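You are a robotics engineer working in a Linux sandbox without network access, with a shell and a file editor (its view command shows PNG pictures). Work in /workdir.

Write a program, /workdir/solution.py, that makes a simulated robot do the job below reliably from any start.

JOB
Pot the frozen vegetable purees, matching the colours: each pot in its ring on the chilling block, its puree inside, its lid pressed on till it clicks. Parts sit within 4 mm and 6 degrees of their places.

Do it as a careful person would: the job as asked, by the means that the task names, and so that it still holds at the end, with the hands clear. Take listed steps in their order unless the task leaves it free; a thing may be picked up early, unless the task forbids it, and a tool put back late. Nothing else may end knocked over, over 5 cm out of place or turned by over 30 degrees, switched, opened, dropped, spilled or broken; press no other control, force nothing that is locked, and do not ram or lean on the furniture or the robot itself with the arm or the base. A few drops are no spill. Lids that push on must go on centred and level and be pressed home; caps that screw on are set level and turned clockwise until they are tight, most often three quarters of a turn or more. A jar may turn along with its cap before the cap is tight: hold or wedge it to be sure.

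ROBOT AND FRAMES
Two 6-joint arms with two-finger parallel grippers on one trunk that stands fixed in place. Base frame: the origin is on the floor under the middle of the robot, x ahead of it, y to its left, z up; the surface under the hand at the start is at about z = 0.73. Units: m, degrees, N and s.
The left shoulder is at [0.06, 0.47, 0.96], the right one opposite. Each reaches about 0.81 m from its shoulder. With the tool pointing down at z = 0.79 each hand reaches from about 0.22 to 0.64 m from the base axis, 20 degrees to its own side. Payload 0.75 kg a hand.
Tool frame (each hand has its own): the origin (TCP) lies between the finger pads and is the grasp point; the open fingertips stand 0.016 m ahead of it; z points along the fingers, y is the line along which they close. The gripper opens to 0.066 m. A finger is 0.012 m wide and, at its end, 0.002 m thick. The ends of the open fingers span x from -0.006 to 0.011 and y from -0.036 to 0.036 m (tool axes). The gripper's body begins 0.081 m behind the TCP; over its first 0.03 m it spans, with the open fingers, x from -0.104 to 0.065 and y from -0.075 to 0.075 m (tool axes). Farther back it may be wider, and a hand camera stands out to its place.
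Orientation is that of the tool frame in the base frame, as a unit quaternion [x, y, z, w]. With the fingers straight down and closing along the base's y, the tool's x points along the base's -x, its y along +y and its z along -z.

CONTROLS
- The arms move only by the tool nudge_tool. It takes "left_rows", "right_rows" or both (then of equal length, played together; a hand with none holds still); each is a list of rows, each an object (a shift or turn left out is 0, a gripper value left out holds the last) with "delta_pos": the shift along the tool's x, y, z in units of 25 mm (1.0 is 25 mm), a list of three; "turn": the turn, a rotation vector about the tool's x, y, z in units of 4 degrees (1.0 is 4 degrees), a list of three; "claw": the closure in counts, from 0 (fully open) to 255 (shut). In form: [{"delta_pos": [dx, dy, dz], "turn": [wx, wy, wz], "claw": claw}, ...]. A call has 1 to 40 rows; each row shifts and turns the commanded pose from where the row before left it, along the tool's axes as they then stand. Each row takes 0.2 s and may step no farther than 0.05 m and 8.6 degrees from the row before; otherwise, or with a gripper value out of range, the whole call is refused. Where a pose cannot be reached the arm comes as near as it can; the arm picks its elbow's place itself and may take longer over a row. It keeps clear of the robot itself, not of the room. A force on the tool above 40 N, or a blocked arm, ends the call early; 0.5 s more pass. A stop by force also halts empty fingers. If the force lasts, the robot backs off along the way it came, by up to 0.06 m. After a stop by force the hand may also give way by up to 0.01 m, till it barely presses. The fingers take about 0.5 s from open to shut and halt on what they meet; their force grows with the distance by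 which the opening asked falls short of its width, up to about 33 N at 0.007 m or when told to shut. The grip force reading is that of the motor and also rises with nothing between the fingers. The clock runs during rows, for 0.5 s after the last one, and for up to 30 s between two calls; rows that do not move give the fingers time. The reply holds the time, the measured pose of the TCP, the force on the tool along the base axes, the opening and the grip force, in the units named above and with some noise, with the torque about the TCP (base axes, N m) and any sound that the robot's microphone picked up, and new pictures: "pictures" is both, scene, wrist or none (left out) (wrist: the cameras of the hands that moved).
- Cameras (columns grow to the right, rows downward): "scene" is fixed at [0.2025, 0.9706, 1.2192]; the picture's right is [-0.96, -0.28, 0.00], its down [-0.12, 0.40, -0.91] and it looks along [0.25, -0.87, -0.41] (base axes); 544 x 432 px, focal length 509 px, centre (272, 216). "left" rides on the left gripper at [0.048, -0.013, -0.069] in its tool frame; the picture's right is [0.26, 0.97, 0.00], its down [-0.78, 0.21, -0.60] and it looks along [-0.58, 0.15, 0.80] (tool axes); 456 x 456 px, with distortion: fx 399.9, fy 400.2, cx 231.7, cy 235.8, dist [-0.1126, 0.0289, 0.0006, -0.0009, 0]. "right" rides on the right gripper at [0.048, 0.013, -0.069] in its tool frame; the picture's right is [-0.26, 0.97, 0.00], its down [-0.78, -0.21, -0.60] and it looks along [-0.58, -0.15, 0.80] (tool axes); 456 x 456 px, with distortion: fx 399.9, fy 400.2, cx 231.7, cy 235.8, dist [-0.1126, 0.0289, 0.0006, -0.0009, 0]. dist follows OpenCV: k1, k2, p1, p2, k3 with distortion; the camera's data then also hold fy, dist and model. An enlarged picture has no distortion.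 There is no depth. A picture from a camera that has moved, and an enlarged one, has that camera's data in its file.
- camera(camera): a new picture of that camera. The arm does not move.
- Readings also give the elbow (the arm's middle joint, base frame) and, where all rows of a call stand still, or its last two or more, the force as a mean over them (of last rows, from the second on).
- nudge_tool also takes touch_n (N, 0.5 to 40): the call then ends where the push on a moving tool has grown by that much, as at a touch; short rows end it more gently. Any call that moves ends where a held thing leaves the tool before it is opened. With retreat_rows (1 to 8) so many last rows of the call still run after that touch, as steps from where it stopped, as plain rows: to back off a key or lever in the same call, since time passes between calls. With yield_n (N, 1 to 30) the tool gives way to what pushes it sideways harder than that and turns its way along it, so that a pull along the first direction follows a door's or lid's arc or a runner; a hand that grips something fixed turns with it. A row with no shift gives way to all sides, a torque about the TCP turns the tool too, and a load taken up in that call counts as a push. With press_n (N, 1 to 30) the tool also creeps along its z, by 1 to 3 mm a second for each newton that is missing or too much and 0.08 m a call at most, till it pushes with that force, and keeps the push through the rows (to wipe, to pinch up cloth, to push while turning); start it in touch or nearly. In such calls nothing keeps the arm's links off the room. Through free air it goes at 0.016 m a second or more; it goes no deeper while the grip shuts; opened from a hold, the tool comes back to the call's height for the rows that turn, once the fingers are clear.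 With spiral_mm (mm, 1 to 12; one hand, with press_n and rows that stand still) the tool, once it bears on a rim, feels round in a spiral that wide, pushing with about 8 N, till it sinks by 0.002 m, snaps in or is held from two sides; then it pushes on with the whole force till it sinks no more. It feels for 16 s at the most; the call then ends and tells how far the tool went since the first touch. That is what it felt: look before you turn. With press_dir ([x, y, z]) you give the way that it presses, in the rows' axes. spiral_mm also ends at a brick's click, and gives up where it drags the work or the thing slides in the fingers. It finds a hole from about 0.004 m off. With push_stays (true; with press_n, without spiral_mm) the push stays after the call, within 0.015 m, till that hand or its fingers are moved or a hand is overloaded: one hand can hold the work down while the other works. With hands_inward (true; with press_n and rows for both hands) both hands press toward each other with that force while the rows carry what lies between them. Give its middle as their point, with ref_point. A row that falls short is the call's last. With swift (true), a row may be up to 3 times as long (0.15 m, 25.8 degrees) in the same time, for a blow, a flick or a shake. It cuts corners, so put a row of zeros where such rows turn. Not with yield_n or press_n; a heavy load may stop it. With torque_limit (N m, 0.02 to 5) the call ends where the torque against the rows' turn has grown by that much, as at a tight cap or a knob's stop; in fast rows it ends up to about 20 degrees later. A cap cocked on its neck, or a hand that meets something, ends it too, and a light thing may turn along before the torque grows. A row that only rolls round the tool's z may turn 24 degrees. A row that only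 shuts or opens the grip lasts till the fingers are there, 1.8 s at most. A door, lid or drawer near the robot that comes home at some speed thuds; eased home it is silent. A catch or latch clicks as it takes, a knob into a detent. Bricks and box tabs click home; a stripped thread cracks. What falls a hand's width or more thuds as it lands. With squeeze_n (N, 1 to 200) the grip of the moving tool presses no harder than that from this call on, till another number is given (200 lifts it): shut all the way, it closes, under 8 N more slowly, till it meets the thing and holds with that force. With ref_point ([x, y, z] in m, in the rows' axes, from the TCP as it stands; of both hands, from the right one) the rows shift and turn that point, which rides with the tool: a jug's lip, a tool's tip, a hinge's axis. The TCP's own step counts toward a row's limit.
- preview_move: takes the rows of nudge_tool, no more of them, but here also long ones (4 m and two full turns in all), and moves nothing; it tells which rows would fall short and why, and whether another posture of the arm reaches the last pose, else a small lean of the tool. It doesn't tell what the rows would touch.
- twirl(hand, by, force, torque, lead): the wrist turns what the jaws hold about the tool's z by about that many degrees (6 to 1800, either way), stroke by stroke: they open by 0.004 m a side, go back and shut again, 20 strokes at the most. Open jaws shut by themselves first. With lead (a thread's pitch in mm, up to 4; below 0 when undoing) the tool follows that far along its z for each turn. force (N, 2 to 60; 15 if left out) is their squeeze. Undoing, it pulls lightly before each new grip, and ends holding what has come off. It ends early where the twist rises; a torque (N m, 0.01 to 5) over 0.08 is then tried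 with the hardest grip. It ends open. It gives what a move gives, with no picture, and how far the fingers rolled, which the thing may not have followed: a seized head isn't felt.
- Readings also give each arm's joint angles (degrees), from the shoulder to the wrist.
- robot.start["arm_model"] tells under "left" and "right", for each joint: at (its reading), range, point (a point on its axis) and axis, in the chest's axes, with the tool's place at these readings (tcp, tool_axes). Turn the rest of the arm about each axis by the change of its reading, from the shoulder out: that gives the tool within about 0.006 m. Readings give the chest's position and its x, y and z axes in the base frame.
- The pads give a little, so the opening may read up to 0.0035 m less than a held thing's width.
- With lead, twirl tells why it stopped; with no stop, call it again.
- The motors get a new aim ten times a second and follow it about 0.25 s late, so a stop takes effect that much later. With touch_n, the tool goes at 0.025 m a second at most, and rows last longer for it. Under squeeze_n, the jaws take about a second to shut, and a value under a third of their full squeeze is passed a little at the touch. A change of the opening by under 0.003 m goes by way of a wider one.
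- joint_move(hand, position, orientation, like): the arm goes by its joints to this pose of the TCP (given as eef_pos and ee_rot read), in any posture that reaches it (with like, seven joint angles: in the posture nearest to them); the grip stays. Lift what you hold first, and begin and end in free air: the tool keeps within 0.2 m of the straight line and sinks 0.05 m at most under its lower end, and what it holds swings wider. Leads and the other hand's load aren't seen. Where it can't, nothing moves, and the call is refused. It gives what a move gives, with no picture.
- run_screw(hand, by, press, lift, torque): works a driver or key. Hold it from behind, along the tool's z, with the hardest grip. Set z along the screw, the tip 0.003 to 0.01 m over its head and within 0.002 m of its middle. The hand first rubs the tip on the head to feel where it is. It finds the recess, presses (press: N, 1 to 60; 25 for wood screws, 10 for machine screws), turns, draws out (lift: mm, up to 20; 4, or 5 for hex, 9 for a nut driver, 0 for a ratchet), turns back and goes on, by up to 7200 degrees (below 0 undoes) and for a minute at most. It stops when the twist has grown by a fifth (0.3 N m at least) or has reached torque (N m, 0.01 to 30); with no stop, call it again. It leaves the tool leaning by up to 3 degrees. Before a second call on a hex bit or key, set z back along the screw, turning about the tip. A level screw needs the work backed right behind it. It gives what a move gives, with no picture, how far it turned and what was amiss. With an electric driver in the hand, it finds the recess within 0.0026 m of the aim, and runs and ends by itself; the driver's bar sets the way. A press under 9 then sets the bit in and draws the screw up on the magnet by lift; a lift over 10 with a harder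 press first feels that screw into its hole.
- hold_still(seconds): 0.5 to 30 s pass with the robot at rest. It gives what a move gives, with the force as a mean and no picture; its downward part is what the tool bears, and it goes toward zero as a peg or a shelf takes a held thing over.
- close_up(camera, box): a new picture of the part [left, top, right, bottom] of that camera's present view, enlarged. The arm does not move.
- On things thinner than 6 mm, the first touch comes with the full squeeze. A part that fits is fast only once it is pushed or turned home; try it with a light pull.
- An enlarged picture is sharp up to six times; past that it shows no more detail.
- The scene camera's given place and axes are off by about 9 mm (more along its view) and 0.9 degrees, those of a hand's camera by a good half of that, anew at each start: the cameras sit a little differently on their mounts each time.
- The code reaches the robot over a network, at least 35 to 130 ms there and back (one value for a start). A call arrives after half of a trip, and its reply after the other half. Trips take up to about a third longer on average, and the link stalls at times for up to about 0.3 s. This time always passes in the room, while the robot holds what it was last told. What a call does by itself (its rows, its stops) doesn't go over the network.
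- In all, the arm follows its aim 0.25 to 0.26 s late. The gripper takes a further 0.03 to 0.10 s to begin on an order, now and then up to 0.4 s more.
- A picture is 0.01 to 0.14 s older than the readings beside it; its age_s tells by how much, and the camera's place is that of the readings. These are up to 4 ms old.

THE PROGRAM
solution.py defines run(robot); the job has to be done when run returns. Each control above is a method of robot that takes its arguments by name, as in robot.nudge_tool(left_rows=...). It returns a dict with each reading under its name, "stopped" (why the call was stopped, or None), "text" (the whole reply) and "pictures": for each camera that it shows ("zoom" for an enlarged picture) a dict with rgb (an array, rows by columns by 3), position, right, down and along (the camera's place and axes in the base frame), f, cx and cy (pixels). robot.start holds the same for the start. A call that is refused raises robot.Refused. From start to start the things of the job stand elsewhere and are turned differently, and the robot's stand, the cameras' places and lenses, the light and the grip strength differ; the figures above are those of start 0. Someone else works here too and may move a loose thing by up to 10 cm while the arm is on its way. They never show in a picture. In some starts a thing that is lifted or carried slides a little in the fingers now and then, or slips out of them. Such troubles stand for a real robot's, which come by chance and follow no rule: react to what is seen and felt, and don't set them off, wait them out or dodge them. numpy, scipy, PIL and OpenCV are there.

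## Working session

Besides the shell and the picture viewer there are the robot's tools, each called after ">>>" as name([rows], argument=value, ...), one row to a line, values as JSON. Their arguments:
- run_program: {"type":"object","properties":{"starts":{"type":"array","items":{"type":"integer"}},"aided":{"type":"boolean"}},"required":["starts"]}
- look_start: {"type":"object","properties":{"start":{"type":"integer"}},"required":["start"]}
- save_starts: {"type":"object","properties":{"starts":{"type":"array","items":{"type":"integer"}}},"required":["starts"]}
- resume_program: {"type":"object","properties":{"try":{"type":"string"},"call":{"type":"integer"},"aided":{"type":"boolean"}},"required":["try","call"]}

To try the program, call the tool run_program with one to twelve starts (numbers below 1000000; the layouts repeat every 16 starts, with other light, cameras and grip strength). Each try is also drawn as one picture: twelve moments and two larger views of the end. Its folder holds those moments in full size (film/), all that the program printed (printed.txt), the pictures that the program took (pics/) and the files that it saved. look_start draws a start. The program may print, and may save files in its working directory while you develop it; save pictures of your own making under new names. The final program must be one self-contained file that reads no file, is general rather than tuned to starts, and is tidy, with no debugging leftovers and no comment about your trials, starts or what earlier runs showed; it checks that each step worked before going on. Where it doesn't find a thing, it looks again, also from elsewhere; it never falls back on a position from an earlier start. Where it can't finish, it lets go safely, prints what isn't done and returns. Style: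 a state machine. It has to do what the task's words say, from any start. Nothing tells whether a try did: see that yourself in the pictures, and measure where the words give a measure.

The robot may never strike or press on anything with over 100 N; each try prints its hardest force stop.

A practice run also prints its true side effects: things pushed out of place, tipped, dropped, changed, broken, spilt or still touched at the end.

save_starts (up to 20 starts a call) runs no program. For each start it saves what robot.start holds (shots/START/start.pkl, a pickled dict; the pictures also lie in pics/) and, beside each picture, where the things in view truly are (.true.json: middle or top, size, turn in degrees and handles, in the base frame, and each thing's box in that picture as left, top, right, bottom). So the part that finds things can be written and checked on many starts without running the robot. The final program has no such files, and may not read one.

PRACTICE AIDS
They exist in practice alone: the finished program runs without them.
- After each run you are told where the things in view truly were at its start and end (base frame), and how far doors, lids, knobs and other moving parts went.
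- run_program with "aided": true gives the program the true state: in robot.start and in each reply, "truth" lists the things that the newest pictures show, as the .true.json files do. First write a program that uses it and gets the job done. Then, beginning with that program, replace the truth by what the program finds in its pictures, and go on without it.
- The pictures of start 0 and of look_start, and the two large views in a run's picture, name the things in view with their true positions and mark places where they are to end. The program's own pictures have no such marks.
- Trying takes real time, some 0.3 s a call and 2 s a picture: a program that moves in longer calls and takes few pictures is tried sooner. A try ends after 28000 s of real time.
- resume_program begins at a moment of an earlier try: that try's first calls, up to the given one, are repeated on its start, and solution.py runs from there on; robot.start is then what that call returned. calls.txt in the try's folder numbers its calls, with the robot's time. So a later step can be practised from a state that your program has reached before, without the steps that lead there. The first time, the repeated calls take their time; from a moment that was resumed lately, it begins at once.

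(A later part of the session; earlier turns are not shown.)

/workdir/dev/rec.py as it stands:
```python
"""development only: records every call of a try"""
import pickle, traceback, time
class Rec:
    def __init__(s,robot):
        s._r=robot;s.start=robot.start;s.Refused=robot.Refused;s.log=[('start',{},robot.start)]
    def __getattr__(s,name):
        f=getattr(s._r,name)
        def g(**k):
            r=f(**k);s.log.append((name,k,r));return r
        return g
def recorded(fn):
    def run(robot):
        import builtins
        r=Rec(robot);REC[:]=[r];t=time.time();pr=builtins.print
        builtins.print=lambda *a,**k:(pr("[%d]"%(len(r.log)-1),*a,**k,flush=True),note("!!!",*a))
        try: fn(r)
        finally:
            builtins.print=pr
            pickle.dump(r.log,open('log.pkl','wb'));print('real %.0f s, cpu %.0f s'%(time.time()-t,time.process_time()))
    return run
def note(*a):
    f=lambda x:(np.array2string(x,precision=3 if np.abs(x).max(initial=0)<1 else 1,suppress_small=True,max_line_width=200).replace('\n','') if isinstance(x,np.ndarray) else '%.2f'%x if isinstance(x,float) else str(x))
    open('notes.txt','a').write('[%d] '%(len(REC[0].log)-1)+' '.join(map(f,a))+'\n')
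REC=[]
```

View /workdir/runs/011_start4/film.png

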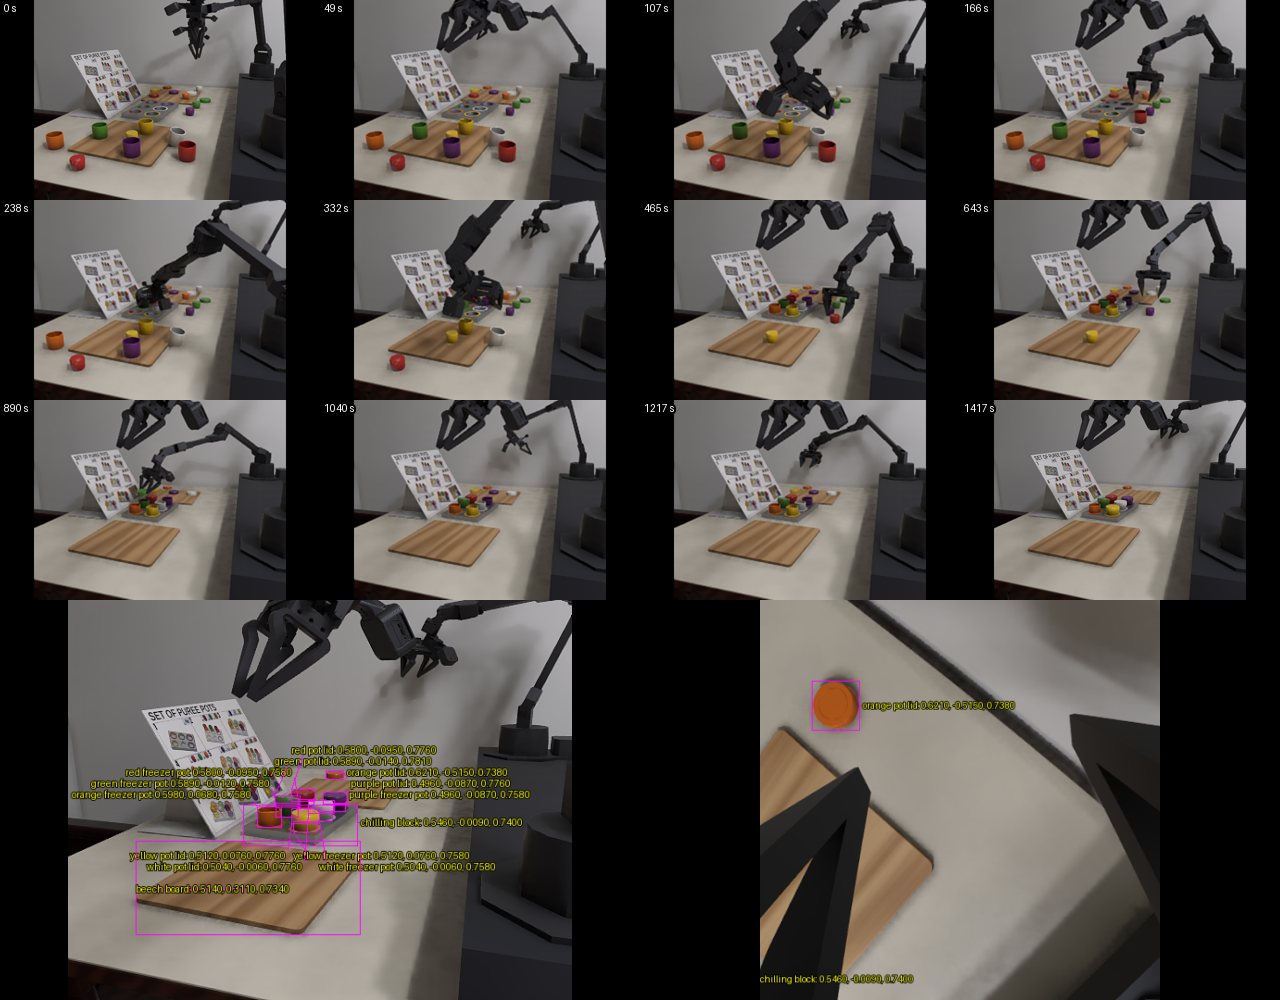

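```bash
cd /workdir/runs/011_start4; sed -n 1,95p notes.txt | cut -c1-150
```

```text
[43] survey [ 0.5 -0.   1.5] 18
[47] plan red pot [0.306 0.382 0.755] [0.9 2.3 1.4] tilt 0.00 left 0.01 lean 26.00 -111.62 [0.39  0.09  0.752]
[49] hover [-0.  -1.2  0.2] 0.96
[51] down [0.275 0.711 0.578] [ -0.9  18.3 136.1 -37.   43.1 -34.9]
[54] hold [-0.377 -0.027  0.261] 0.12 0.97
[56] hold [-0.032  0.003  0.009] 0.01 0.99
[58] hold [ 0.02  -0.008 -0.023] 0.03 0.95
[59] lined [ 0.7 -0.4 -1.1] [-38.6  44.7  80.2 -29.7  60.8 -68.8]
[60] lower [ 1.7 -1.6  2.3] [-4.3, 3.2, 4.1]
[67] plan red pot [0.392 0.086 0.752] [ 1.8 -3.5  0.2] tilt 0.00 right 0.01 lean 26.00 81.19 True
[69] hover [-0.14  -0.063  0.399] 1.00
[71] down [-1.2 -1.  -1.1] [ 56.6  57.9  54.8  14.2  44.7 144.3]
[74] hold [-0.475  0.036 -0.457] 0.67 1.00
[76] hold [ 0.026  0.008 -0.029] 0.01 1.00
[78] hold [-0.01   0.008  0.038] 0.03 0.95
[79] lined [0.676 0.849 0.573] [ 33.7  52.4  61.2  11.4  41.6 152. ]
[80] lower [-0.077 -0.465 -0.761] [-0.6, 0.0, 1.3]
[81] lower [0.8 0.8 1.9] [-7.6, -3.0, 3.9]
[85] confirm red pot [0.9 0.8 1.3] 0.45 0.73
[89] plan green pot [0.612 0.332 0.763] [ 0.6 -3.  -0.1] tilt 0.00 left 2.16 lean 44.00 67.92 True
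[91] hover [ 0.065 -0.043  0.098] 0.87
[93] down [ 1.3 -1.9 -1.9] [-29.4  63.4  49.5  45.1  80.   70.9]
[96] hold [-1.9 -0.1  0.2] 0.12 0.69
[98] hold [-0.086  0.02  -0.038] 0.13 0.64
[100] !!! green pot, set_down: the part does not show between the fingers
[104] hold [ 0.003  0.013 -0.024] 0.04 0.58
[106] hold [-0.021 -0.008  0.015] 0.03 0.66
[109] lined [ 0.1 -0.2 -1.3] [-44.6  62.1  48.5  15.7  28.4 161.1]
[110] lower [-1.2  1.  -5.7] [-0.4, 0.8, 3.5]
[111] lower [-0.2 -1.1 -0.6] [-2.5, -0.2, 5.2]
[115] confirm green pot [ 1.1 -0.8  1.3] 0.47 0.94
[118] plan orange pot [0.717 0.425 0.754] [-0.6 -1.6  0.2] tilt 0.00 left 0.21 lean 30.00 -19.92 True
[120] hover [-0.145  0.461  0.225] 1.00
[122] down [-0.2    0.117 -0.518] [  -1.    57.3   57.1  -14.2   39.6 -149.3]
[125] hold [-2.2  0.  -0.2] 0.27 0.95
[127] hold [-0.026 -0.004  0.022] 0.05 0.99
[129] hold [ 0.018  0.001 -0.019] 0.01 0.96
[130] lined [0.816 0.481 0.084] [ -34.    59.    48.5  -12.5   45.9 -151.7]
[131] lower [ 2.2 -0.7  6.7] [-10.0, 7.0, 6.3]
[131] !!! orange pot, set_down: it does not go down all the way
[135] hold [-0.245  0.004 -0.215] 1.13 0.97
[137] hold [-0.023  0.001  0.031] 0.03 0.97
[138] lined [-0.1 -1.  -0. ] [ -34.    58.4   50.1  -13.7   44.1 -151. ]
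[139] lower [-0.548 -0.    -0.457] [0.6, -1.0, 1.4]
[140] lower [ 0.1 -0.4  1. ] [-7.7, 6.0, 2.6]
[144] confirm orange pot [ 1.2 -0.4  1.4] 0.41 0.76
[146] plan purple pot [0.457 0.42  0.763] [-1.5  1.6 -1.4] tilt 0.00 left 1.12 lean 40.00 -69.21 True
[148] hover [ 0.424 -0.318  0.508] 0.91
[150] down [3.7 1.4 0.5] [ 12.5  29.9 118.3 -62.9  46.5 -43.9]
[153] hold [-1.1  0.1  0.7] 0.63 0.80
[155] hold [-0.132 -0.073 -0.212] 0.32 0.78
[157] hold [ 0.018 -0.077 -0.17 ] 0.26 0.76
[158] lined [-0.42  -0.795 -0.24 ] [ -49.2   61.7   46.8  -17.1   35.  -151.7]
[159] lower [-0.409 -0.008 -0.335] [-0.2, -0.8, 2.5]
[160] lower [-0.2 -0.9  2.2] [-8.8, 7.8, 1.9]
[164] confirm purple pot [ 1.1 -0.8  1.8] 0.30 0.65
[166] plan white pot [0.355 0.297 0.757] [-1.9 -2.2  0.2] tilt 12.41 left 0.34 lean 30.00 -122.37 True
[168] hover [0.6 0.7 2. ] 0.99
[171] down [ 2.  -1.2  0.9] [-14.6  21.4 128.  -47.4  38.  -25.9]
[174] hold [ 0.059 -0.432  0.196] 1.93 0.91
[176] hold [-0.464  0.018  0.512] 0.33 0.62
[178] hold [-0.005 -0.012  0.   ] 0.01 0.61
[179] lined [ 0.626 -0.654  0.028] [ -40.7   56.8   52.9  -25.7   50.  -125.7]
[180] lower [ 1.2 -2.5  5.5] [-3.6, 3.8, 4.8]
[180] !!! white pot, set_down: it does not go down all the way
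[184] hold [ 0.003  0.015 -0.026] 0.05 0.66
[186] hold [-0.013 -0.021  0.004] 0.05 0.62
[187] lined [ 0.2  1.  -1.1] [ -40.6   56.8   53.2  -25.9   50.1 -125.3]
[188] lower [ 0.698 -0.252  0.252] [-6.8, 6.7, 2.2]
[189] lower [-0.699  0.693  0.356] [1.5, -0.8, 1.8]
[193] confirm white pot [0.1 0.6 1.2] 0.46 0.89
[195] plan yellow pot [0.477 0.253 0.763] [-0.8 -2.1 -1.5] tilt 0.00 left 0.04 lean 26.00 -59.48 True
[197] hover [ 0.279 -0.643  0.581] 0.99
[199] down [-0.742  0.442 -0.755] [ -20.4   29.6  109.9  -40.2   26.8 -103.4]
[202] hold [-1.1 -0.1  0.2] 0.26 0.89
[204] hold [ 0.015 -0.005 -0.095] 0.04 0.96
[206] hold [ 0.02   0.    -0.027] 0.02 0.97
[208] lined [ 0.907 -0.383 -0.13 ] [ -35.4   47.7   69.8  -22.9   45.3 -125.8]
[209] lower [ 0.1 -0.9  1.4] [0.7, -0.5, 2.4]
[210] lower [ 0.3 -1.5  0.7] [-0.8, 1.1, 3.7]
[214] confirm yellow pot [ 1.1 -1.   1.5] 0.34 0.79
[216] plan red puree [0.571 0.513 0.742] [ 2.9 -2.1 -6.6] tilt 0.00 left 0.00 lean 26.00 -57.14 [0.33  0.075 0.745]
[218] hover [0.  1.1 3. ] 0.79
[220] down [2.6 1.2 0.9] [ 15.1  43.3  86.8 -34.7  48.3 -81.4]
[223] hold [ 0.5 -0.7 -1.3] 0.29 0.98
[225] hold [ 0.036  0.025 -0.248] 0.15 1.00
[227] hold [-0.8  0.8  1.8] 0.62 0.71
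[228] lined [ 1.2 -0.3  0.2] [-44.3  41.7  87.6 -31.6  57.8 -64.7]
[229] lower [ 1.9 -0.9  1.3] [-2.8, 3.2, 1.7]
[236] plan red puree [0.335 0.076 0.741] [ 4.7  0.6 -4.2] tilt 0.00 right 0.02 lean 26.00 75.28 True
[238] hover [-0.068 -0.289  0.659] 0.81
[241] down [-0.3 -0.7  2. ] [ 62.1  49.8  73.5  10.5  31.4 155.7]
[244] hold [ 1.6  0.3 -3.1] 0.13 0.93
[246] hold [0.143 0.284 0.18 ] 0.19 0.96
[248] hold [ 0.182 -0.003 -0.505] 0.11 0.95
```

```bash
cd /workdir && wc -l src/*.py && cat build.sh && cat src/a_base.py
```

```text
  267 src/a_base.py
  209 src/b_view.py
  280 src/c_scene.py
  224 src/d_hand.py
  120 src/e_bench.py
  158 src/f_plan.py
  321 src/g_job.py
 1579 total
#!/bin/bash
# build.sh            -> final file;  build.sh dev [extra.py] -> with recording (and another run())
cd /workdir; cat src/[a-z]_*.py > dev/lib.py
cp dev/lib.py solution.py; echo "def note(*a): pass" >> dev/lib.py
if [ "$1" = dev ]; then
  [ -n "$2" ] && cat "$2" >> solution.py
  cat dev/rec.py | sed 1d >> solution.py; echo "run = recorded(run)" >> solution.py
fi
python3 -m py_compile solution.py
"""Pots six frozen purees: each pot in its ring, its puree inside, its lid pressed on.

The hands work leaning outward with their cameras on top, so that each camera looks down between
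its fingers. Every part is found and measured as a solid of revolution fitted to picture edges.
A part that no single arm can both fetch and deliver is set down between the arms and taken anew.
Units are metres and radians; poses are (position, rotation matrix) pairs in the base frame.
"""
from collections import Counter
from copy import copy
from dataclasses import dataclass, field, replace
from enum import Enum, auto
from itertools import product

import cv2
import numpy as np
from scipy.optimize import linear_sum_assignment
from scipy.spatial.transform import Rotation

DEG = np.pi / 180
UP = np.array([0.0, 0.0, 1.0])

# ---------------------------------------------------------------- the work

TABLE_Z = 0.730
BOARD_Z = 0.739
BOARDS = [(np.array([0.533, y]), np.array([0.142, 0.140])) for y in (0.305, -0.305)]  # middle and half size
CARD_FOOT_X, CARD_HALF_WIDTH, CARD_LEAN = 0.683, 0.215, 27 * DEG
BLOCK_Z = 0.750
BLOCK_HALF = np.array([0.125, 0.085])
RING_CENTRES = np.array([[x, y, 0.0] for y in (0.0421, -0.0421) for x in (0.0823, 0.0, -0.0823)])
RING_OUTER, RING_INNER = 0.0345, 0.0276
COLOURS = ("red", "green", "orange", "purple", "white", "yellow")  # in the instruction card's order
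HUES = {"red": 0.0, "orange": 23.0, "yellow": 47.0, "green": 100.0, "purple": 288.0}


@dataclass(frozen=True)
class Shape:
    """A solid of revolution; heights on it count from its underside."""
    name: str
    radius: float
    height: float
    profile: tuple      # (radius, height) of the circles whose hull it is, from the bottom up
    mark: tuple         # (radius, height) of the circle that shows on its top, if any
    floor: tuple        # the same for the circle that shows through that one, if it is hollow
    grip_height: float  # where the lowest corner of the fingertips goes
    entry_z: float      # z of its underside where it enters its seat,
    release_z: float    # where it is let go,
    seat_z: float       # and where it then rests


POT = Shape("pot", 0.0255, 0.044, ((0.0235, 0.0), (0.0255, 0.003), (0.0255, 0.0425), (0.0245, 0.044)),
            mark=(0.02235, 0.044), floor=(0.0224, 0.003),
            grip_height=0.028, entry_z=0.750, release_z=0.736, seat_z=0.736)
PUREE = Shape("puree", 0.0192, 0.031, ((0.017, 0.0), (0.0192, 0.005), (0.0192, 0.030), (0.0189, 0.031)),
              mark=(0.0189, 0.031), floor=(),
              grip_height=0.021, entry_z=0.780, release_z=0.763, seat_z=0.739)
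LID = Shape("lid", 0.0287, 0.0155, ((0.0287, 0.0), (0.0287, 0.013), (0.027, 0.0155)),
            mark=(), floor=(),
            grip_height=0.005, entry_z=0.780, release_z=0.770, seat_z=0.770)
SHAPES = (POT, PUREE, LID)
FILLED_POT = replace(POT, floor=())

# ---------------------------------------------------------------- the robot

SHOULDERS = {"left": np.array([0.06, 0.47, 0.96]), "right": np.array([0.06, -0.47, 0.96])}
UPPER_ARM, FOREARM, HAND_LENGTH, ELBOW_BEND = 0.3059, 0.300, 0.1998, 11.31 * DEG
FULL_OPENING = 0.066
# The edge of one finger as its camera sees it, in tool axes, with y counted from the pad.
FINGER_EDGE = np.array([[0.0144, 0.0171, -0.0189], [0.0075, 0.0016, 0.016], [0.0075, 0.0, 0.016],
                        [-0.0025, 0.0, 0.016], [-0.0185, 0.0044, -0.0289]])
FINGER_ROOT = np.array([[x, y, -0.050] for x in (0.028, -0.027) for y in (0.007, 0.028)])
FINGER_CORNER = np.array([-0.0025, 0.0, 0.016])
# Points on the open hand, in tool axes, each with the room it needs around it.
HAND_HULL = np.array([[x, side * y, z, room] for side in (1, -1) for xs, ys, z, room in (
    ((-0.005, 0.008), (0.035,), 0.016, 0.001),              # fingertips
    ((-0.012, 0.012), (0.036, 0.044), -0.006, 0.003),       # fingers
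    ((-0.019, 0.015), (0.038, 0.051), -0.028, 0.003),
    ((-0.028, 0.028), (0.040, 0.061), -0.050, 0.005),
    ((-0.024, 0.033), (0.015, 0.045, 0.076), -0.075, 0.008),  # rail
    ((-0.104, -0.08, -0.055), (0.007, 0.022), -0.097, 0.010),  # housing
    ((-0.114,), (0.007, 0.022), -0.122, 0.010),
    ((0.066,), (0.022,), -0.075, 0.010),                    # camera
) for x in xs for y in ys])
PLATFORM_X, PLATFORM_Z = 0.19, 0.85


# ---------------------------------------------------------------- geometry

def unit(v):
    return v / np.linalg.norm(v, axis=-1, keepdims=True)


def rotation(vector):
    return cv2.Rodrigues(np.array(vector, float))[0]


def rotation_vector(matrix):
    return Rotation.from_matrix(matrix).as_rotvec()


def about_y(a):
    c, s = np.cos(a), np.sin(a)
    return np.array([[c, 0, s], [0, 1, 0], [-s, 0, c]])


def about_z(a):
    c, s = np.cos(a), np.sin(a)
    return np.array([[c, -s, 0], [s, c, 0], [0, 0, 1]])


def angle_between(a, b):
    return np.arctan2(np.linalg.norm(np.cross(a, b)), np.dot(a, b))


def swing(a, b):
    """The shortest rotation that takes direction a to direction b."""
    normal = np.cross(a, b)
    return rotation(normal / max(np.linalg.norm(normal), 1e-9) * angle_between(a, b))


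def circle(radius, height=0.0, count=72):
    a = np.linspace(0, 2 * np.pi, count, endpoint=False)
    return np.column_stack([radius * np.cos(a), radius * np.sin(a), np.full(count, height)])


def flat_distance(a, b):
    return float(np.hypot(a[0] - b[0], a[1] - b[1]))


def raised(pose, rise, direction=UP):
    return pose[0] + rise * direction, pose[1]


def leaning(heading, lean):
    """Tool axes for fingers that point down and, by `lean`, toward `heading`, with the camera on top."""
    return about_z(heading) @ about_y(-lean) @ np.diag([1.0, -1.0, -1.0])


def box_distance(points, middle, half):
    """How far points lie outside a level rectangle; below zero inside it."""
    beyond = np.abs(points[..., :2] - middle) - half
    return np.linalg.norm(np.maximum(beyond, 0), axis=-1) + np.minimum(beyond.max(axis=-1), 0)


def ground_under(place):
    return BOARD_Z if min(box_distance(place, *board) for board in BOARDS) < 0 else TABLE_Z


def card_distance(points):
    """How far points lie in front of the instruction card, or beside it."""
    ahead = CARD_FOOT_X + (points[..., 2] - TABLE_Z) * np.tan(CARD_LEAN) - points[..., 0]
    return np.maximum(ahead * np.cos(CARD_LEAN), np.abs(points[..., 1]) - CARD_HALF_WIDTH)


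def hull_at(pose):
    return HAND_HULL[:, :3] @ pose[1].T + pose[0]


# ---------------------------------------------------------------- kinematics

def bearing(side, point):
    offset = point - SHOULDERS[side]
    return np.arctan2(offset[1], offset[0])


def chain(side, q):
    """The six joint axes, a point on each, and the tool's pose, at joint angles q."""
    waist = about_z(q[0])
    shoulder = SHOULDERS[side]
    elbow = shoulder + waist @ about_y(q[1] + ELBOW_BEND) @ UP * UPPER_ARM
    forearm = waist @ about_y(q[1] + q[2])
    wrist = elbow + forearm[:, 2] * FOREARM
    rolled = forearm @ about_z(q[3])
    tool = rolled @ about_y(q[4]) @ about_z(q[5])
    axes = np.array([UP, waist[:, 1], waist[:, 1], forearm[:, 2], rolled[:, 1], tool[:, 2]])
    return axes, np.array([shoulder, shoulder, elbow, wrist, wrist, wrist]), (wrist + HAND_LENGTH * tool[:, 2], tool)


def forward(side, q):
    return chain(side, q)[2]


def jacobian(side, q):
    axes, points, (tcp, _) = chain(side, q)
    return np.vstack([np.cross(axes, tcp - points).T, axes.T])


def arm_angles(out, up):
    """Shoulder and elbow angles that put the wrist so far out from and above the shoulder."""
    bend = np.arccos(np.clip((out ** 2 + up ** 2 - UPPER_ARM ** 2 - FOREARM ** 2) / (2 * UPPER_ARM * FOREARM), -1, 1))
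    rise = np.arctan2(out, up) - np.arctan2(FOREARM * np.sin(bend), UPPER_ARM + FOREARM * np.cos(bend))
    return rise - ELBOW_BEND, bend + ELBOW_BEND


def inverse(side, pose):
    """Joint angles for a pose; beyond reach, the arm is stretched toward it."""
    position, tool = pose
    wrist = position - HAND_LENGTH * tool[:, 2] - SHOULDERS[side]
    waist = np.arctan2(wrist[1], wrist[0])
    shoulder, elbow = arm_angles(np.hypot(wrist[0], wrist[1]), wrist[2])
    m = (about_z(waist) @ about_y(shoulder + elbow)).T @ tool
    return np.array([waist, shoulder, elbow, np.arctan2(m[1, 2], m[0, 2]),
                     np.arccos(np.clip(m[2, 2], -1, 1)), np.arctan2(m[2, 1], -m[2, 0])])


class Calibration:
    """Running estimate of where the block stands and of how both arms' readings differ from the truth.

    Each arm's error is linear in joint offsets, joint sag, and offsets of its hand and its base.
    """
    TERMS = 22
    UNMODELLED = np.diag(np.r_[[0.0004] * 3, [0.15 * DEG] * 3, [1e-6] * 3] ** 2)

    def __init__(self):
        self.state = np.zeros(2 * self.TERMS + 3)
        self.spread = np.eye(len(self.state))

    @property
    def block(self):
        return self.state[-3:]

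    def release_block(self, guess):
        """Forgets the block's place and starts again from a rough (x, y, yaw)."""
        self.state[-3:] = guess
        self.spread[-3:], self.spread[:, -3:] = 0, 0
        self.spread[-3:, -3:] = np.diag([0.03 ** 2, 0.03 ** 2, (10 * DEG) ** 2])

    def loosen_block(self):
        """Allows for the block having been nudged."""
        self.spread[-3:, -3:] += np.diag([0.0006 ** 2, 0.0006 ** 2, (0.2 * DEG) ** 2])

    def sensitivity(self, side, reading):
        """The map from the state to the hand's shift, the hand's turn and the block's place."""
        position, tool = reading
        joints = jacobian(side, inverse(side, reading))
        eye, zero = np.eye(3), np.zeros((3, 3))
        terms = np.hstack([joints * [0.012, 0.012, 0.012, 0.035, 0.035, 0.035], (joints * joints[2])[:, 1:5] * 0.02,
                           np.vstack([tool * 0.002, zero]), np.vstack([zero, tool * 0.015]),
                           np.vstack([eye * 0.003, zero]),
                           np.vstack([np.cross(eye, position - SHOULDERS[side]).T, eye]) * 0.006])
        matrix = np.zeros((9, len(self.state)))
        first = 0 if side == "left" else self.TERMS
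        matrix[:6, first:first + self.TERMS] = terms
        matrix[6:, -3:] = eye
        return matrix

    def expect(self, side, reading):
        matrix = self.sensitivity(side, reading)
        return matrix @ self.state, matrix @ self.spread @ matrix.T + self.UNMODELLED

    def absorb(self, side, reading, fitted, fitted_spread):
        """Takes in a picture's fit that began from `expect`."""
        expected, spread = self.expect(side, reading)
        gain = np.linalg.solve(spread, self.sensitivity(side, reading) @ self.spread).T
        self.state = self.state + gain @ (fitted - expected)
        self.spread = self.spread - gain @ (spread - fitted_spread) @ gain.T

    def true_pose(self, side, reading):
        error = self.sensitivity(side, reading) @ self.state
        return reading[0] + error[:3], rotation(error[3:6]) @ reading[1]

    def reading_for(self, side, pose, rounds=3):
        reading = pose
        for _ in range(rounds):
            error = self.sensitivity(side, reading) @ self.state
            reading = pose[0] - error[:3], rotation(-error[3:6]) @ pose[1]
        return reading
```

```bash
cd /workdir && cat src/b_view.py src/c_scene.py
```

```text
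# ---------------------------------------------------------------- pictures

class Lens:
    """Turns one camera's pictures into pinhole pictures."""
    MARGIN = 20

    def __init__(self, picture):
        height, width = picture["rgb"].shape[:2]
        given = np.array([[picture["f"], 0, picture["cx"]], [0, picture.get("fy", picture["f"]), picture["cy"]], [0, 0, 1]])
        self.matrix = given + [[0, 0, self.MARGIN], [0, 0, self.MARGIN], [0, 0, 0]]
        size = (width + 2 * self.MARGIN, height + 2 * self.MARGIN)
        distortion = np.array(picture.get("dist", np.zeros(5)), float)
        self.maps = cv2.initUndistortRectifyMap(given, distortion, None, self.matrix, size, cv2.CV_32FC1)
        u, v = self.maps
        self.valid = ((u > 2) & (u < width - 3) & (v > 2) & (v < height - 3)).astype(np.uint8)

    def straighten(self, rgb):
        return cv2.remap(np.asarray(rgb, np.float32), *self.maps, cv2.INTER_LINEAR, borderMode=cv2.BORDER_REPLICATE)

    def pixels(self, points):
        """Pixels of points given in camera axes."""
        depth = np.maximum(points[..., 2:], 0.002)
        return points[..., :2] / depth * np.diag(self.matrix)[:2] + self.matrix[:2, 2]


def sample(image, pixels, interpolation=cv2.INTER_LINEAR):
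    grid = np.asarray(pixels, np.float32)
    if grid.ndim == 2:
        return sample(image, grid[:, None], interpolation)[:, 0]
    return cv2.remap(image, grid, None, interpolation, borderMode=cv2.BORDER_CONSTANT)


def opponent(rgb):
    """Brightness and two colour differences, the latter stressed since shadows hardly change them."""
    return cv2.transform(rgb, np.array([[0.33, 0.34, 0.33], [1.0, -1.0, 0.0], [0.5, 0.5, -1.0]], np.float32))


def finger_points(points, opening):
    """Points of one finger, for both fingers."""
    shifted = points + [0, opening / 2, 0]
    return shifted, shifted * [1, -1, 1]


class View:
    """A hand camera's picture, where it was taken from, and which of its pixels nothing hides."""

    def __init__(self, rgb, lens, mount, side, reading, pose, opening):
        self.lens, self.mount, self.side, self.reading, self.opening = lens, mount, side, reading, opening
        self.rgb = cv2.GaussianBlur(lens.straighten(rgb), (0, 0), 0.7)
        self.channels = opponent(self.rgb)
        self.set_pose(pose)
        self.clear = lens.valid.copy()
        for finger in finger_points(np.vstack([FINGER_EDGE, FINGER_ROOT]), opening):
            self.hide(finger @ pose[1].T + pose[0])
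        steps = np.linalg.norm(self.channels[::3, 1:] - self.channels[::3, :-1], axis=2)
        self.grain = max(float(np.median(steps[self.clear[::3, 1:] > 0])), 0.5)

    def set_pose(self, pose):
        self.pose = pose
        self.eye, self.axes = pose[0] + pose[1] @ self.mount[0], pose[1] @ self.mount[1]

    def pixels(self, points):
        return self.lens.pixels((points - self.eye) @ self.axes)

    def hide(self, points, margin=3):
        """Marks the convex body with these corners as being in the way."""
        ahead = points[(points - self.eye) @ self.axes[:, 2] > 0.002]
        if len(ahead) >= 3:
            hull = cv2.convexHull(np.clip(self.pixels(ahead), -2e4, 2e4).round().astype(np.int32))
            cv2.fillConvexPoly(self.clear, hull, 0)
            cv2.polylines(self.clear, [hull], True, 0, 2 * margin)

    def without(self, bodies):
        """A copy in which these convex bodies are hidden as well."""
        other = copy(self)
        other.clear = self.clear.copy()
        for points in bodies:
            other.hide(points)
        return other

    def shows(self, pixels):
        return sample(self.clear, pixels, cv2.INTER_NEAREST) > 0

    def colours(self, points):
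        pixels = self.pixels(points)
        return sample(self.rgb, pixels)[self.shows(pixels)]

    def edges(self, pixels, normals, reach):
        """Offset along each normal of the clearest edge within `reach` pixels, and its strength in grains."""
        offsets = np.arange(-reach - 1.0, reach + 1.01, 0.5)
        along = normals[:, ::-1] * [1, -1]
        line = pixels[:, None] + offsets[None, :, None] * normals[:, None]
        profile = sum(sample(self.channels, line + shift * along[:, None]) for shift in (-1.5, 0, 1.5)) / 3
        slope = np.linalg.norm(profile[:, 2:] - profile[:, :-2], axis=2)
        inner = slope[:, 1:-1]
        peaks = (inner >= slope[:, :-2]) & (inner > slope[:, 2:]) & self.shows(line[:, 2:-2])
        best = np.argmax(peaks * inner / (1 + (offsets[2:-2] / reach) ** 2), axis=1)
        rows = np.arange(len(best))
        before, top, after = slope[rows, best], slope[rows, best + 1], slope[rows, best + 2]
        found = offsets[best + 2] + 0.25 * (before - after) / np.minimum(before - 2 * top + after, -1e-6)
        return np.clip(found, -reach, reach), peaks[rows, best] * top / self.grain


@dataclass
class Fit:
    values: np.ndarray
    spread: np.ndarray
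    support: dict   # per curve: the share of its visible points that lie on an edge
    seen: dict      # per curve: the share of its points that are visible


def fit_edges(views, curves, placement, prior, spread, reaches, start=None):
    """Adjusts parameters until a body's curves lie on picture edges.

    `placement(view, values)` gives the body's (rotation, shift) into camera axes, and
    `curves(view, rotation, shift)` its visible curves by name, each as (points, tangents) in body axes.
    """
    values = np.array(prior if start is None else start, float)
    stiffness = np.linalg.inv(spread)
    steps = np.eye(len(values)) * 1e-5
    information, support, seen = stiffness, {}, {}

    def pixels_at(view, trial, points):
        turn, shift = placement(view, trial)
        return view.lens.pixels(points @ turn.T + shift)

    for reach in reaches:
        rows, gaps, weights, tally = [], [], [], {}
        for view in views:
            named = curves(view, *placement(view, values))
            names = np.concatenate([[name] * len(points) for name, (points, _) in named.items()])
            points, tangents = (np.vstack(part) for part in zip(*named.values()))
            pixels = pixels_at(view, values, points)
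            visible = view.shows(pixels)
            on_edge = np.zeros(len(points), bool)
            if visible.any():
                points, tangents, pixels = points[visible], tangents[visible], pixels[visible]
                normals = unit(pixels_at(view, values, points + 1e-5 * tangents) - pixels + 1e-12)[:, ::-1] * [1, -1]
                gap, strength = view.edges(pixels, normals, reach)
                rows.append(np.column_stack([((pixels_at(view, values + step, points) - pixels) * normals).sum(1) / 1e-5
                                             for step in steps]))
                gaps.append(gap)
                weights.append(strength ** 2 / (strength ** 2 + 4.0))
                on_edge[visible] = (strength > 1.5) & (np.abs(gap) < reach / 2)
            for name in named:
                mine = names == name
                tally[name] = tally.get(name, 0) + np.array([mine.sum(), visible[mine].sum(), on_edge[mine].sum()])
        support = {name: hits / max(shown, 1) for name, (_, shown, hits) in tally.items()}
        seen = {name: shown / max(total, 1) for name, (total, shown, _) in tally.items()}
        if not rows:
            break
        slope, gap, weight = np.vstack(rows), np.concatenate(gaps), np.concatenate(weights)
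        change = np.zeros(len(values))
        for width in (0.5, 0.3, 0.2):
            trust = weight / (1 + ((gap - slope @ change) / max(width * reach, 0.5)) ** 2)
            information = stiffness + slope.T @ (slope * trust[:, None])
            change = np.linalg.solve(information, slope.T @ (trust * gap) + stiffness @ (prior - values))
        values = values + change
    return Fit(values, np.linalg.inv(information), support, seen)


def polyline(corners, spacing):
    """Points and tangents along straight pieces, sparing the corners."""
    points, tangents = [], []
    for a, b in zip(corners[:-1], corners[1:]):
        count = int(np.linalg.norm(b - a) / spacing)
        points.append(a + np.outer((np.arange(count) + 0.5) / max(count, 1), b - a))
        tangents.append(np.tile(unit(b - a), (count, 1)))
    return np.vstack(points), np.vstack(tangents)


def round_curve(radius, height, count=72):
    points = circle(radius, height, count)
    return points, unit(np.cross(UP, points))


def locate_camera(views, given):
    """The camera's true mount, from the outline of the fingers in pictures taken at one opening."""
    fingers = [polyline(edge, 0.0012) for edge in finger_points(FINGER_EDGE, views[0].opening)]
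    points, tangents = (np.vstack(part) for part in zip(*fingers))
    lens = views[0].lens
    bare = [copy(view) for view in views]
    for view in bare:
        view.clear = lens.valid
    pixels = lens.pixels((points - given[0]) @ given[1])
    outward = unit(lens.pixels((points + 1e-5 * tangents - given[0]) @ given[1]) - pixels)[:, ::-1] * [1, -1]
    outward[len(points) // 2:] *= -1
    outward *= -np.sign(outward[len(points) // 2 - 1, 0])
    light = cv2.GaussianBlur(np.log(np.mean([view.rgb.max(2) for view in views], axis=0) + 15), (0, 0), 2)
    across, deep = np.arange(-0.016, 0.0161, 0.001), np.arange(-0.030, 0.0301, 0.002)
    best = (-np.inf, None)
    for depth in deep:
        shifts = np.array(list(product(across, across, [depth])))
        trial = lens.pixels(((points - given[0]) @ given[1])[None] - shifts[:, None])
        outside, inside = trial + 4 * outward, trial - 4 * outward
        shown = sample(lens.valid, outside, cv2.INTER_NEAREST) * sample(lens.valid, inside, cv2.INTER_NEAREST)
        score = (np.clip(sample(light, outside) - sample(light, inside), -0.6, 0.6) * shown).sum(1)
        if score.max() > best[0]:
            best = score.max(), given[1] @ shifts[score.argmax()]

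    def placement(_, values):
        axes = rotation(values[3:]) @ given[1]
        return axes.T, -axes.T @ (given[0] + values[:3])

    fit = fit_edges(bare, lambda *_: {"fingers": (points, tangents)}, placement, np.zeros(6),
                    np.diag([0.01 ** 2] * 3 + [(0.3 * DEG) ** 2] * 3), (8, 5, 3, 2, 2), np.r_[best[1], 0, 0, 0])
    return (given[0] + fit.values[:3], rotation(fit.values[3:]) @ given[1]), fit.support["fingers"]


# ---------------------------------------------------------------- the parts

@dataclass(eq=False)
class Part:
    shape: Shape
    middle: np.ndarray
    axis: np.ndarray = field(default_factory=UP.copy)
    colour: str = ""

    @property
    def name(self):
        return f"{self.colour} {self.shape.name}"

    @property
    def foot(self):
        return self.middle - self.axis * self.shape.height / 2

    @property
    def top(self):
        return self.middle + self.axis * self.shape.height / 2

    @property
    def tilt(self):
        return angle_between(self.axis, UP)

    def points(self, local):
        return local @ swing(UP, self.axis).T + self.foot

    def body(self, margin=0.0):
        radius = self.shape.radius + margin
        return self.points(np.vstack([circle(radius, -margin, 24), circle(radius, self.shape.height + margin, 24)]))

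    def moved(self, pose):
        """The part as a frame with this pose carries it."""
        return replace(self, middle=pose[0] + pose[1] @ self.middle, axis=pose[1] @ self.axis)

    def relative_to(self, pose):
        return self.moved((-pose[1].T @ pose[0], pose[1].T))


def shape_curves(shape, eye):
    """A shape's outline and the marks on its top, as seen from a place in its own frame."""
    distance, azimuth = np.hypot(eye[0], eye[1]), np.arctan2(eye[1], eye[0])
    corners = np.array([(0.0, 0.0), *shape.profile, (0.0, shape.profile[-1][1])])
    normals = np.diff(corners, axis=0)[:, ::-1] * [1, -1]
    out = circle(1.0) @ eye
    facing = (out[:, None] - corners[:-1, 0]) * normals[:, 0] + (eye[2] - corners[:-1, 1]) * normals[:, 1] > 0
    pieces = []
    for k, (radius, height) in enumerate(shape.profile):
        points, tangents = round_curve(radius, height)
        on_outline = facing[:, k] != facing[:, k + 1]
        pieces.append((points[on_outline], tangents[on_outline]))
    if distance > shape.radius:
        low, high = (f(height for radius, height in shape.profile if radius == shape.radius) for f in (min, max))
        steepness = distance / np.linalg.norm(eye)
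        for sign in (1, -1):
            side = about_z(azimuth + sign * np.arccos(shape.radius / distance))[:, 0] * shape.radius
            pieces.append(polyline([side + UP * low, side + UP * high], 0.002 / steepness))
    curves = {"outline": tuple(np.vstack(part) for part in zip(*pieces))}
    if shape.mark and eye[2] > shape.height + 0.2 * distance:
        curves["mark"] = round_curve(*shape.mark)
        if shape.floor:
            points, tangents = round_curve(*shape.floor)
            at_mouth = points + (eye - points) * (shape.height - shape.floor[1]) / (eye[2] - shape.floor[1])
            in_sight = np.hypot(at_mouth[:, 0], at_mouth[:, 1]) < shape.mark[0] - 0.0015
            if in_sight.sum() > 12:
                curves["floor"] = points[in_sight], tangents[in_sight]
    return curves


@dataclass
class Sighting:
    part: Part
    fit: Fit
    merit: float = 0.0        # its quality times the roundness of its top
    costs: np.ndarray = None  # how badly each of COLOURS suits it

    @property
    def quality(self):
        """How convincingly the shape shows in the picture, from 0 to 1."""
        support, seen = self.fit.support, self.fit.seen
        inner = np.mean([support[name] for name in ("mark", "floor") if seen.get(name, 0) > 0.3] or [1.0])
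        weight = 0.25 if self.part.shape is PUREE else 0.65
        return support["outline"] * (1 - weight + weight * inner) * min(1.0, 0.4 + seen["outline"])


FINE_REACHES = (0.002, 0.0015, 0.001, 0.001, 0.0007)


def fit_part(view, guess, shift_spread, tilt_spread, reaches):
    """The part near `guess` that best explains a picture; `reaches` are lengths on the part."""
    frame = swing(UP, guess.axis)

    def part_at(values):
        return frame @ rotation([values[3], values[4], 0.0]), guess.middle + values[:3]

    def placement(_, values):
        turn, middle = part_at(values)
        return view.axes.T @ turn, view.axes.T @ (middle - turn[:, 2] * guess.shape.height / 2 - view.eye)

    scale = view.lens.matrix[0, 0] / np.linalg.norm(guess.top - view.eye)
    spread = np.diag(np.array([shift_spread] * 3 + [tilt_spread] * 2) ** 2)
    fit = fit_edges([view], lambda _, turn, shift: shape_curves(guess.shape, -turn.T @ shift), placement,
                    np.zeros(5), spread, [max(2, round(reach * scale)) for reach in reaches])
    turn, middle = part_at(fit.values)
    return Sighting(replace(guess, middle=middle, axis=turn[:, 2]), fit)


def match_part(view, guess):
    """Fits a part whose top is roughly known: as it is guessed or, if that does poorly, tipped in any direction."""
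    best = fit_part(view, guess, 0.006, (2.0 if guess.shape.floor else 0.5) * DEG, FINE_REACHES)
    to_beat = best.quality + 0.06
    for direction in circle(1.0, count=6):
        if to_beat > 0.97:
            break
        axis = swing(UP, guess.axis) @ rotation(direction * 13 * DEG) @ UP
        tipped = replace(best.part, middle=best.part.top - axis * guess.shape.height / 2, axis=axis)
        trial = fit_part(view, tipped, 0.006, 6 * DEG, (0.003,) + FINE_REACHES)
        if trial.quality > to_beat:
            best, to_beat = trial, trial.quality
    return best


def tint(colours):
    """Hue in degrees and saturation of the more vivid of these pixels; glare and shade count little."""
    chroma = colours.max(1) - colours.min(1)
    vividness = chroma / (colours.max(1) + 25)
    mean = colours[vividness >= np.quantile(vividness, 0.6)].mean(0)
    hue, saturation, _ = cv2.cvtColor(mean.astype(np.float32)[None, None], cv2.COLOR_RGB2HSV)[0, 0]
    return float(hue), float(saturation)


def colour_costs(colours):
    """How badly each of COLOURS suits these pixels."""
    hue, saturation = tint(colours)
    costs = []
    for colour in COLOURS:
        if colour == "white":
            warmth = np.cos((hue - 40) * DEG) > 0.7
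            costs.append((max(saturation - 0.2 * warmth, 0) / 0.12) ** 2)
        else:
            miss = (hue - HUES[colour] + 180) % 360 - 180
            width, least = (30, 0.3) if colour in ("green", "purple") else (9, 0.55)
            costs.append((miss / width) ** 2 + (max(least - saturation, 0) / 0.15) ** 2)
    return np.minimum(costs, 25)


def skin(view, part):
    """Colours of the pixels that show the part."""
    shape = part.shape
    radii = (shape.radius - 0.0015, shape.mark[0] - 0.002) if shape.floor else shape.radius * np.array([0.3, 0.6, 0.8, 0.9])
    return view.colours(part.points(np.vstack([circle(radius, shape.height, 36) for radius in radii])))


class Plan:
    """A picture redrawn as a level plane seen from above, for finding circles."""
    PIXEL = 0.001

    def __init__(self, view, height, middle=None, reach=None):
        if middle is None:
            drop = view.eye[2] - height
            middle, reach = view.eye + view.axes[:, 2] * drop / max(-view.axes[2, 2], 0.5), min(0.04 + 0.75 * drop, 0.3)
        self.height, self.corner = height, middle[:2] - reach
        count = int(2 * reach / self.PIXEL)
        pixels = view.pixels(self.places(np.moveaxis(np.indices((count, count)), 0, -1)))
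        self.shown = cv2.erode(view.shows(pixels).astype(np.float32), np.ones((5, 5)))
        image = cv2.GaussianBlur(sample(view.channels, pixels), (0, 0), 0.8)
        along_x, along_y = (cv2.Sobel(image, cv2.CV_32F, *order, scale=0.125) for order in ((0, 1), (1, 0)))
        weight = self.shown / ((along_x ** 2 + along_y ** 2).sum(2) + (1.5 * view.grain) ** 2)
        self.field = (along_x ** 2 - along_y ** 2).sum(2) * weight, 2 * (along_x * along_y).sum(2) * weight

    def places(self, cells):
        flat = self.corner + cells * self.PIXEL
        return np.concatenate([flat, np.full(flat.shape[:-1] + (1,), self.height)], axis=-1)

    def circles(self, radius, width=0.001):
        """For each cell, how well edges follow a circle around it, from -1 to 1."""
        half = int((radius + 3 * width) / self.PIXEL)
        x, y = (np.indices((2 * half + 1,) * 2) - half) * self.PIXEL
        ring = np.exp(-0.5 * ((np.hypot(x, y) - radius) / width) ** 2).astype(np.float32)
        ring /= ring.sum()
        double = 2 * np.arctan2(y, x)
        match = sum(cv2.filter2D(part, -1, ring * wave(double).astype(np.float32), borderType=cv2.BORDER_CONSTANT)
                    for part, wave in zip(self.field, (np.cos, np.sin)))
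        return match / np.maximum(cv2.filter2D(self.shown, -1, ring, borderType=cv2.BORDER_CONSTANT), 0.7)

    def peaks(self, score, least, apart):
        """The places where a score is highest, each with that score, best first."""
        crest = cv2.dilate(score, np.ones((2 * int(apart / self.PIXEL) + 1,) * 2))
        cells = np.argwhere((score >= crest) & (score > least))
        return sorted(zip(self.places(cells), score[tuple(cells.T)]), key=lambda peak: -peak[1])


def spot_parts(view, ground_z, possible):
    """Everything in a picture that looks like a part standing or leaning at a `possible` place."""
    plan = Plan(view, ground_z + 0.03)
    sightings = []
    for shape, allowance in ((POT, 1.3), (LID, 1.0), (PUREE, 0.9)):  # a pot's fit has the most edges to miss
        scale = (view.eye[2] - plan.height) / (view.eye[2] - ground_z - shape.height)
        for place, roundness in plan.peaks(plan.circles(shape.radius * scale, 0.0012), 0.6, 0.015):
            middle = view.eye + (place - view.eye) / scale - UP * shape.height / 2
            if not possible(middle):
                continue
            sighting = match_part(view, Part(shape, middle))
            merit, colours = allowance * roundness * sighting.quality, skin(view, sighting.part)
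            if merit > 0.48 and len(colours) > 30 and abs(sighting.part.foot[2] - ground_z) < 0.016:
                sightings.append(replace(sighting, merit=merit, costs=colour_costs(colours)))
    return sightings


def one_each(sightings):
    """Merges the sightings of each thing into one of the shape that they speak for most."""
    groups = []
    for sighting in sorted(sightings, key=lambda s: -s.merit):
        group = next((g for g in groups if flat_distance(g[0].part.middle, sighting.part.middle) < 0.035), None)
        if group:
            group.append(sighting)
        else:
            groups.append([sighting])
    merged = []
    for group in groups:
        alike = max(([s for s in group if s.part.shape is shape] for shape in SHAPES),
                    key=lambda some: sum(s.merit ** 3 for s in some))
        merged.append(replace(alike[0], costs=np.average([s.costs for s in alike], 0, [s.merit ** 3 for s in alike])))
    return merged


def find_part(view, guess, within, may_tip=True):
    """The best sighting of a part whose top is within some distance of the guess's, if there is a fair one."""
    shape = guess.shape
    plan = Plan(view, guess.top[2], guess.top, within + shape.radius + 0.006)
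    score = plan.circles(shape.radius, 0.0012)
    if shape.name == POT.name:
        score = (score + plan.circles(shape.mark[0], 0.0012)) / 2
    places = [place for place, _ in plan.peaks(score, 0.3, 0.002) if flat_distance(place, guess.top) < within]
    best = None
    for place in places[:3]:
        start = replace(guess, middle=guess.middle + place - guess.top)
        sighting = match_part(view, start) if may_tip else fit_part(view, start, 0.004, 0.5 * DEG, FINE_REACHES)
        if best is None or sighting.quality > best.quality:
            best = sighting
        if best.quality > 0.85:
            break
    return best if best and best.quality > 0.55 else None


# ---------------------------------------------------------------- the block

def on_block(block, points):
    return points @ about_z(block[2]).T + [block[0], block[1], BLOCK_Z]


def spot_block(view):
    """A rough (x, y, yaw) of the block in this picture, and how well its six rings show."""
    plan = Plan(view, BLOCK_Z)
    rings = cv2.dilate(plan.circles(RING_OUTER, 0.0015) + plan.circles(RING_INNER, 0.0015), np.ones((5, 5)))[::2, ::2]
    padded, count = np.pad(rings, 50), len(rings)
    best = (-np.inf, None)
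    for yaw in np.arange(0, 180, 1.5) * DEG:
        cells = 50 + np.round(RING_CENTRES @ about_z(yaw).T / (2 * plan.PIXEL)).astype(int)
        total = sum(padded[i:i + count, j:j + count] for i, j, _ in cells) / 12
        if total.max() > best[0]:
            best = total.max(), np.r_[plan.places(2 * np.array(np.unravel_index(total.argmax(), total.shape)))[:2], yaw]
    return best[1], best[0]


def fit_block(view, expected, spread, reaches, start=None):
    """Fits the error of the hand's reading and the block's place, as Calibration orders them."""
    rings = [(points + centre, tangents) for centre in RING_CENTRES
             for points, tangents in (round_curve(RING_OUTER, 0.0, 36), round_curve(RING_INNER, 0.0, 36))]
    curves = {"rings": tuple(np.vstack(part) for part in zip(*rings))}

    def placement(_, values):
        position, tool = view.reading[0] + values[:3], rotation(values[3:6]) @ view.reading[1]
        eye, axes = position + tool @ view.mount[0], tool @ view.mount[1]
        return axes.T @ about_z(values[8]), axes.T @ (on_block(values[6:], np.zeros(3)) - eye)

    return fit_edges([view], lambda *_: curves, placement, expected, spread, reaches, start)
```

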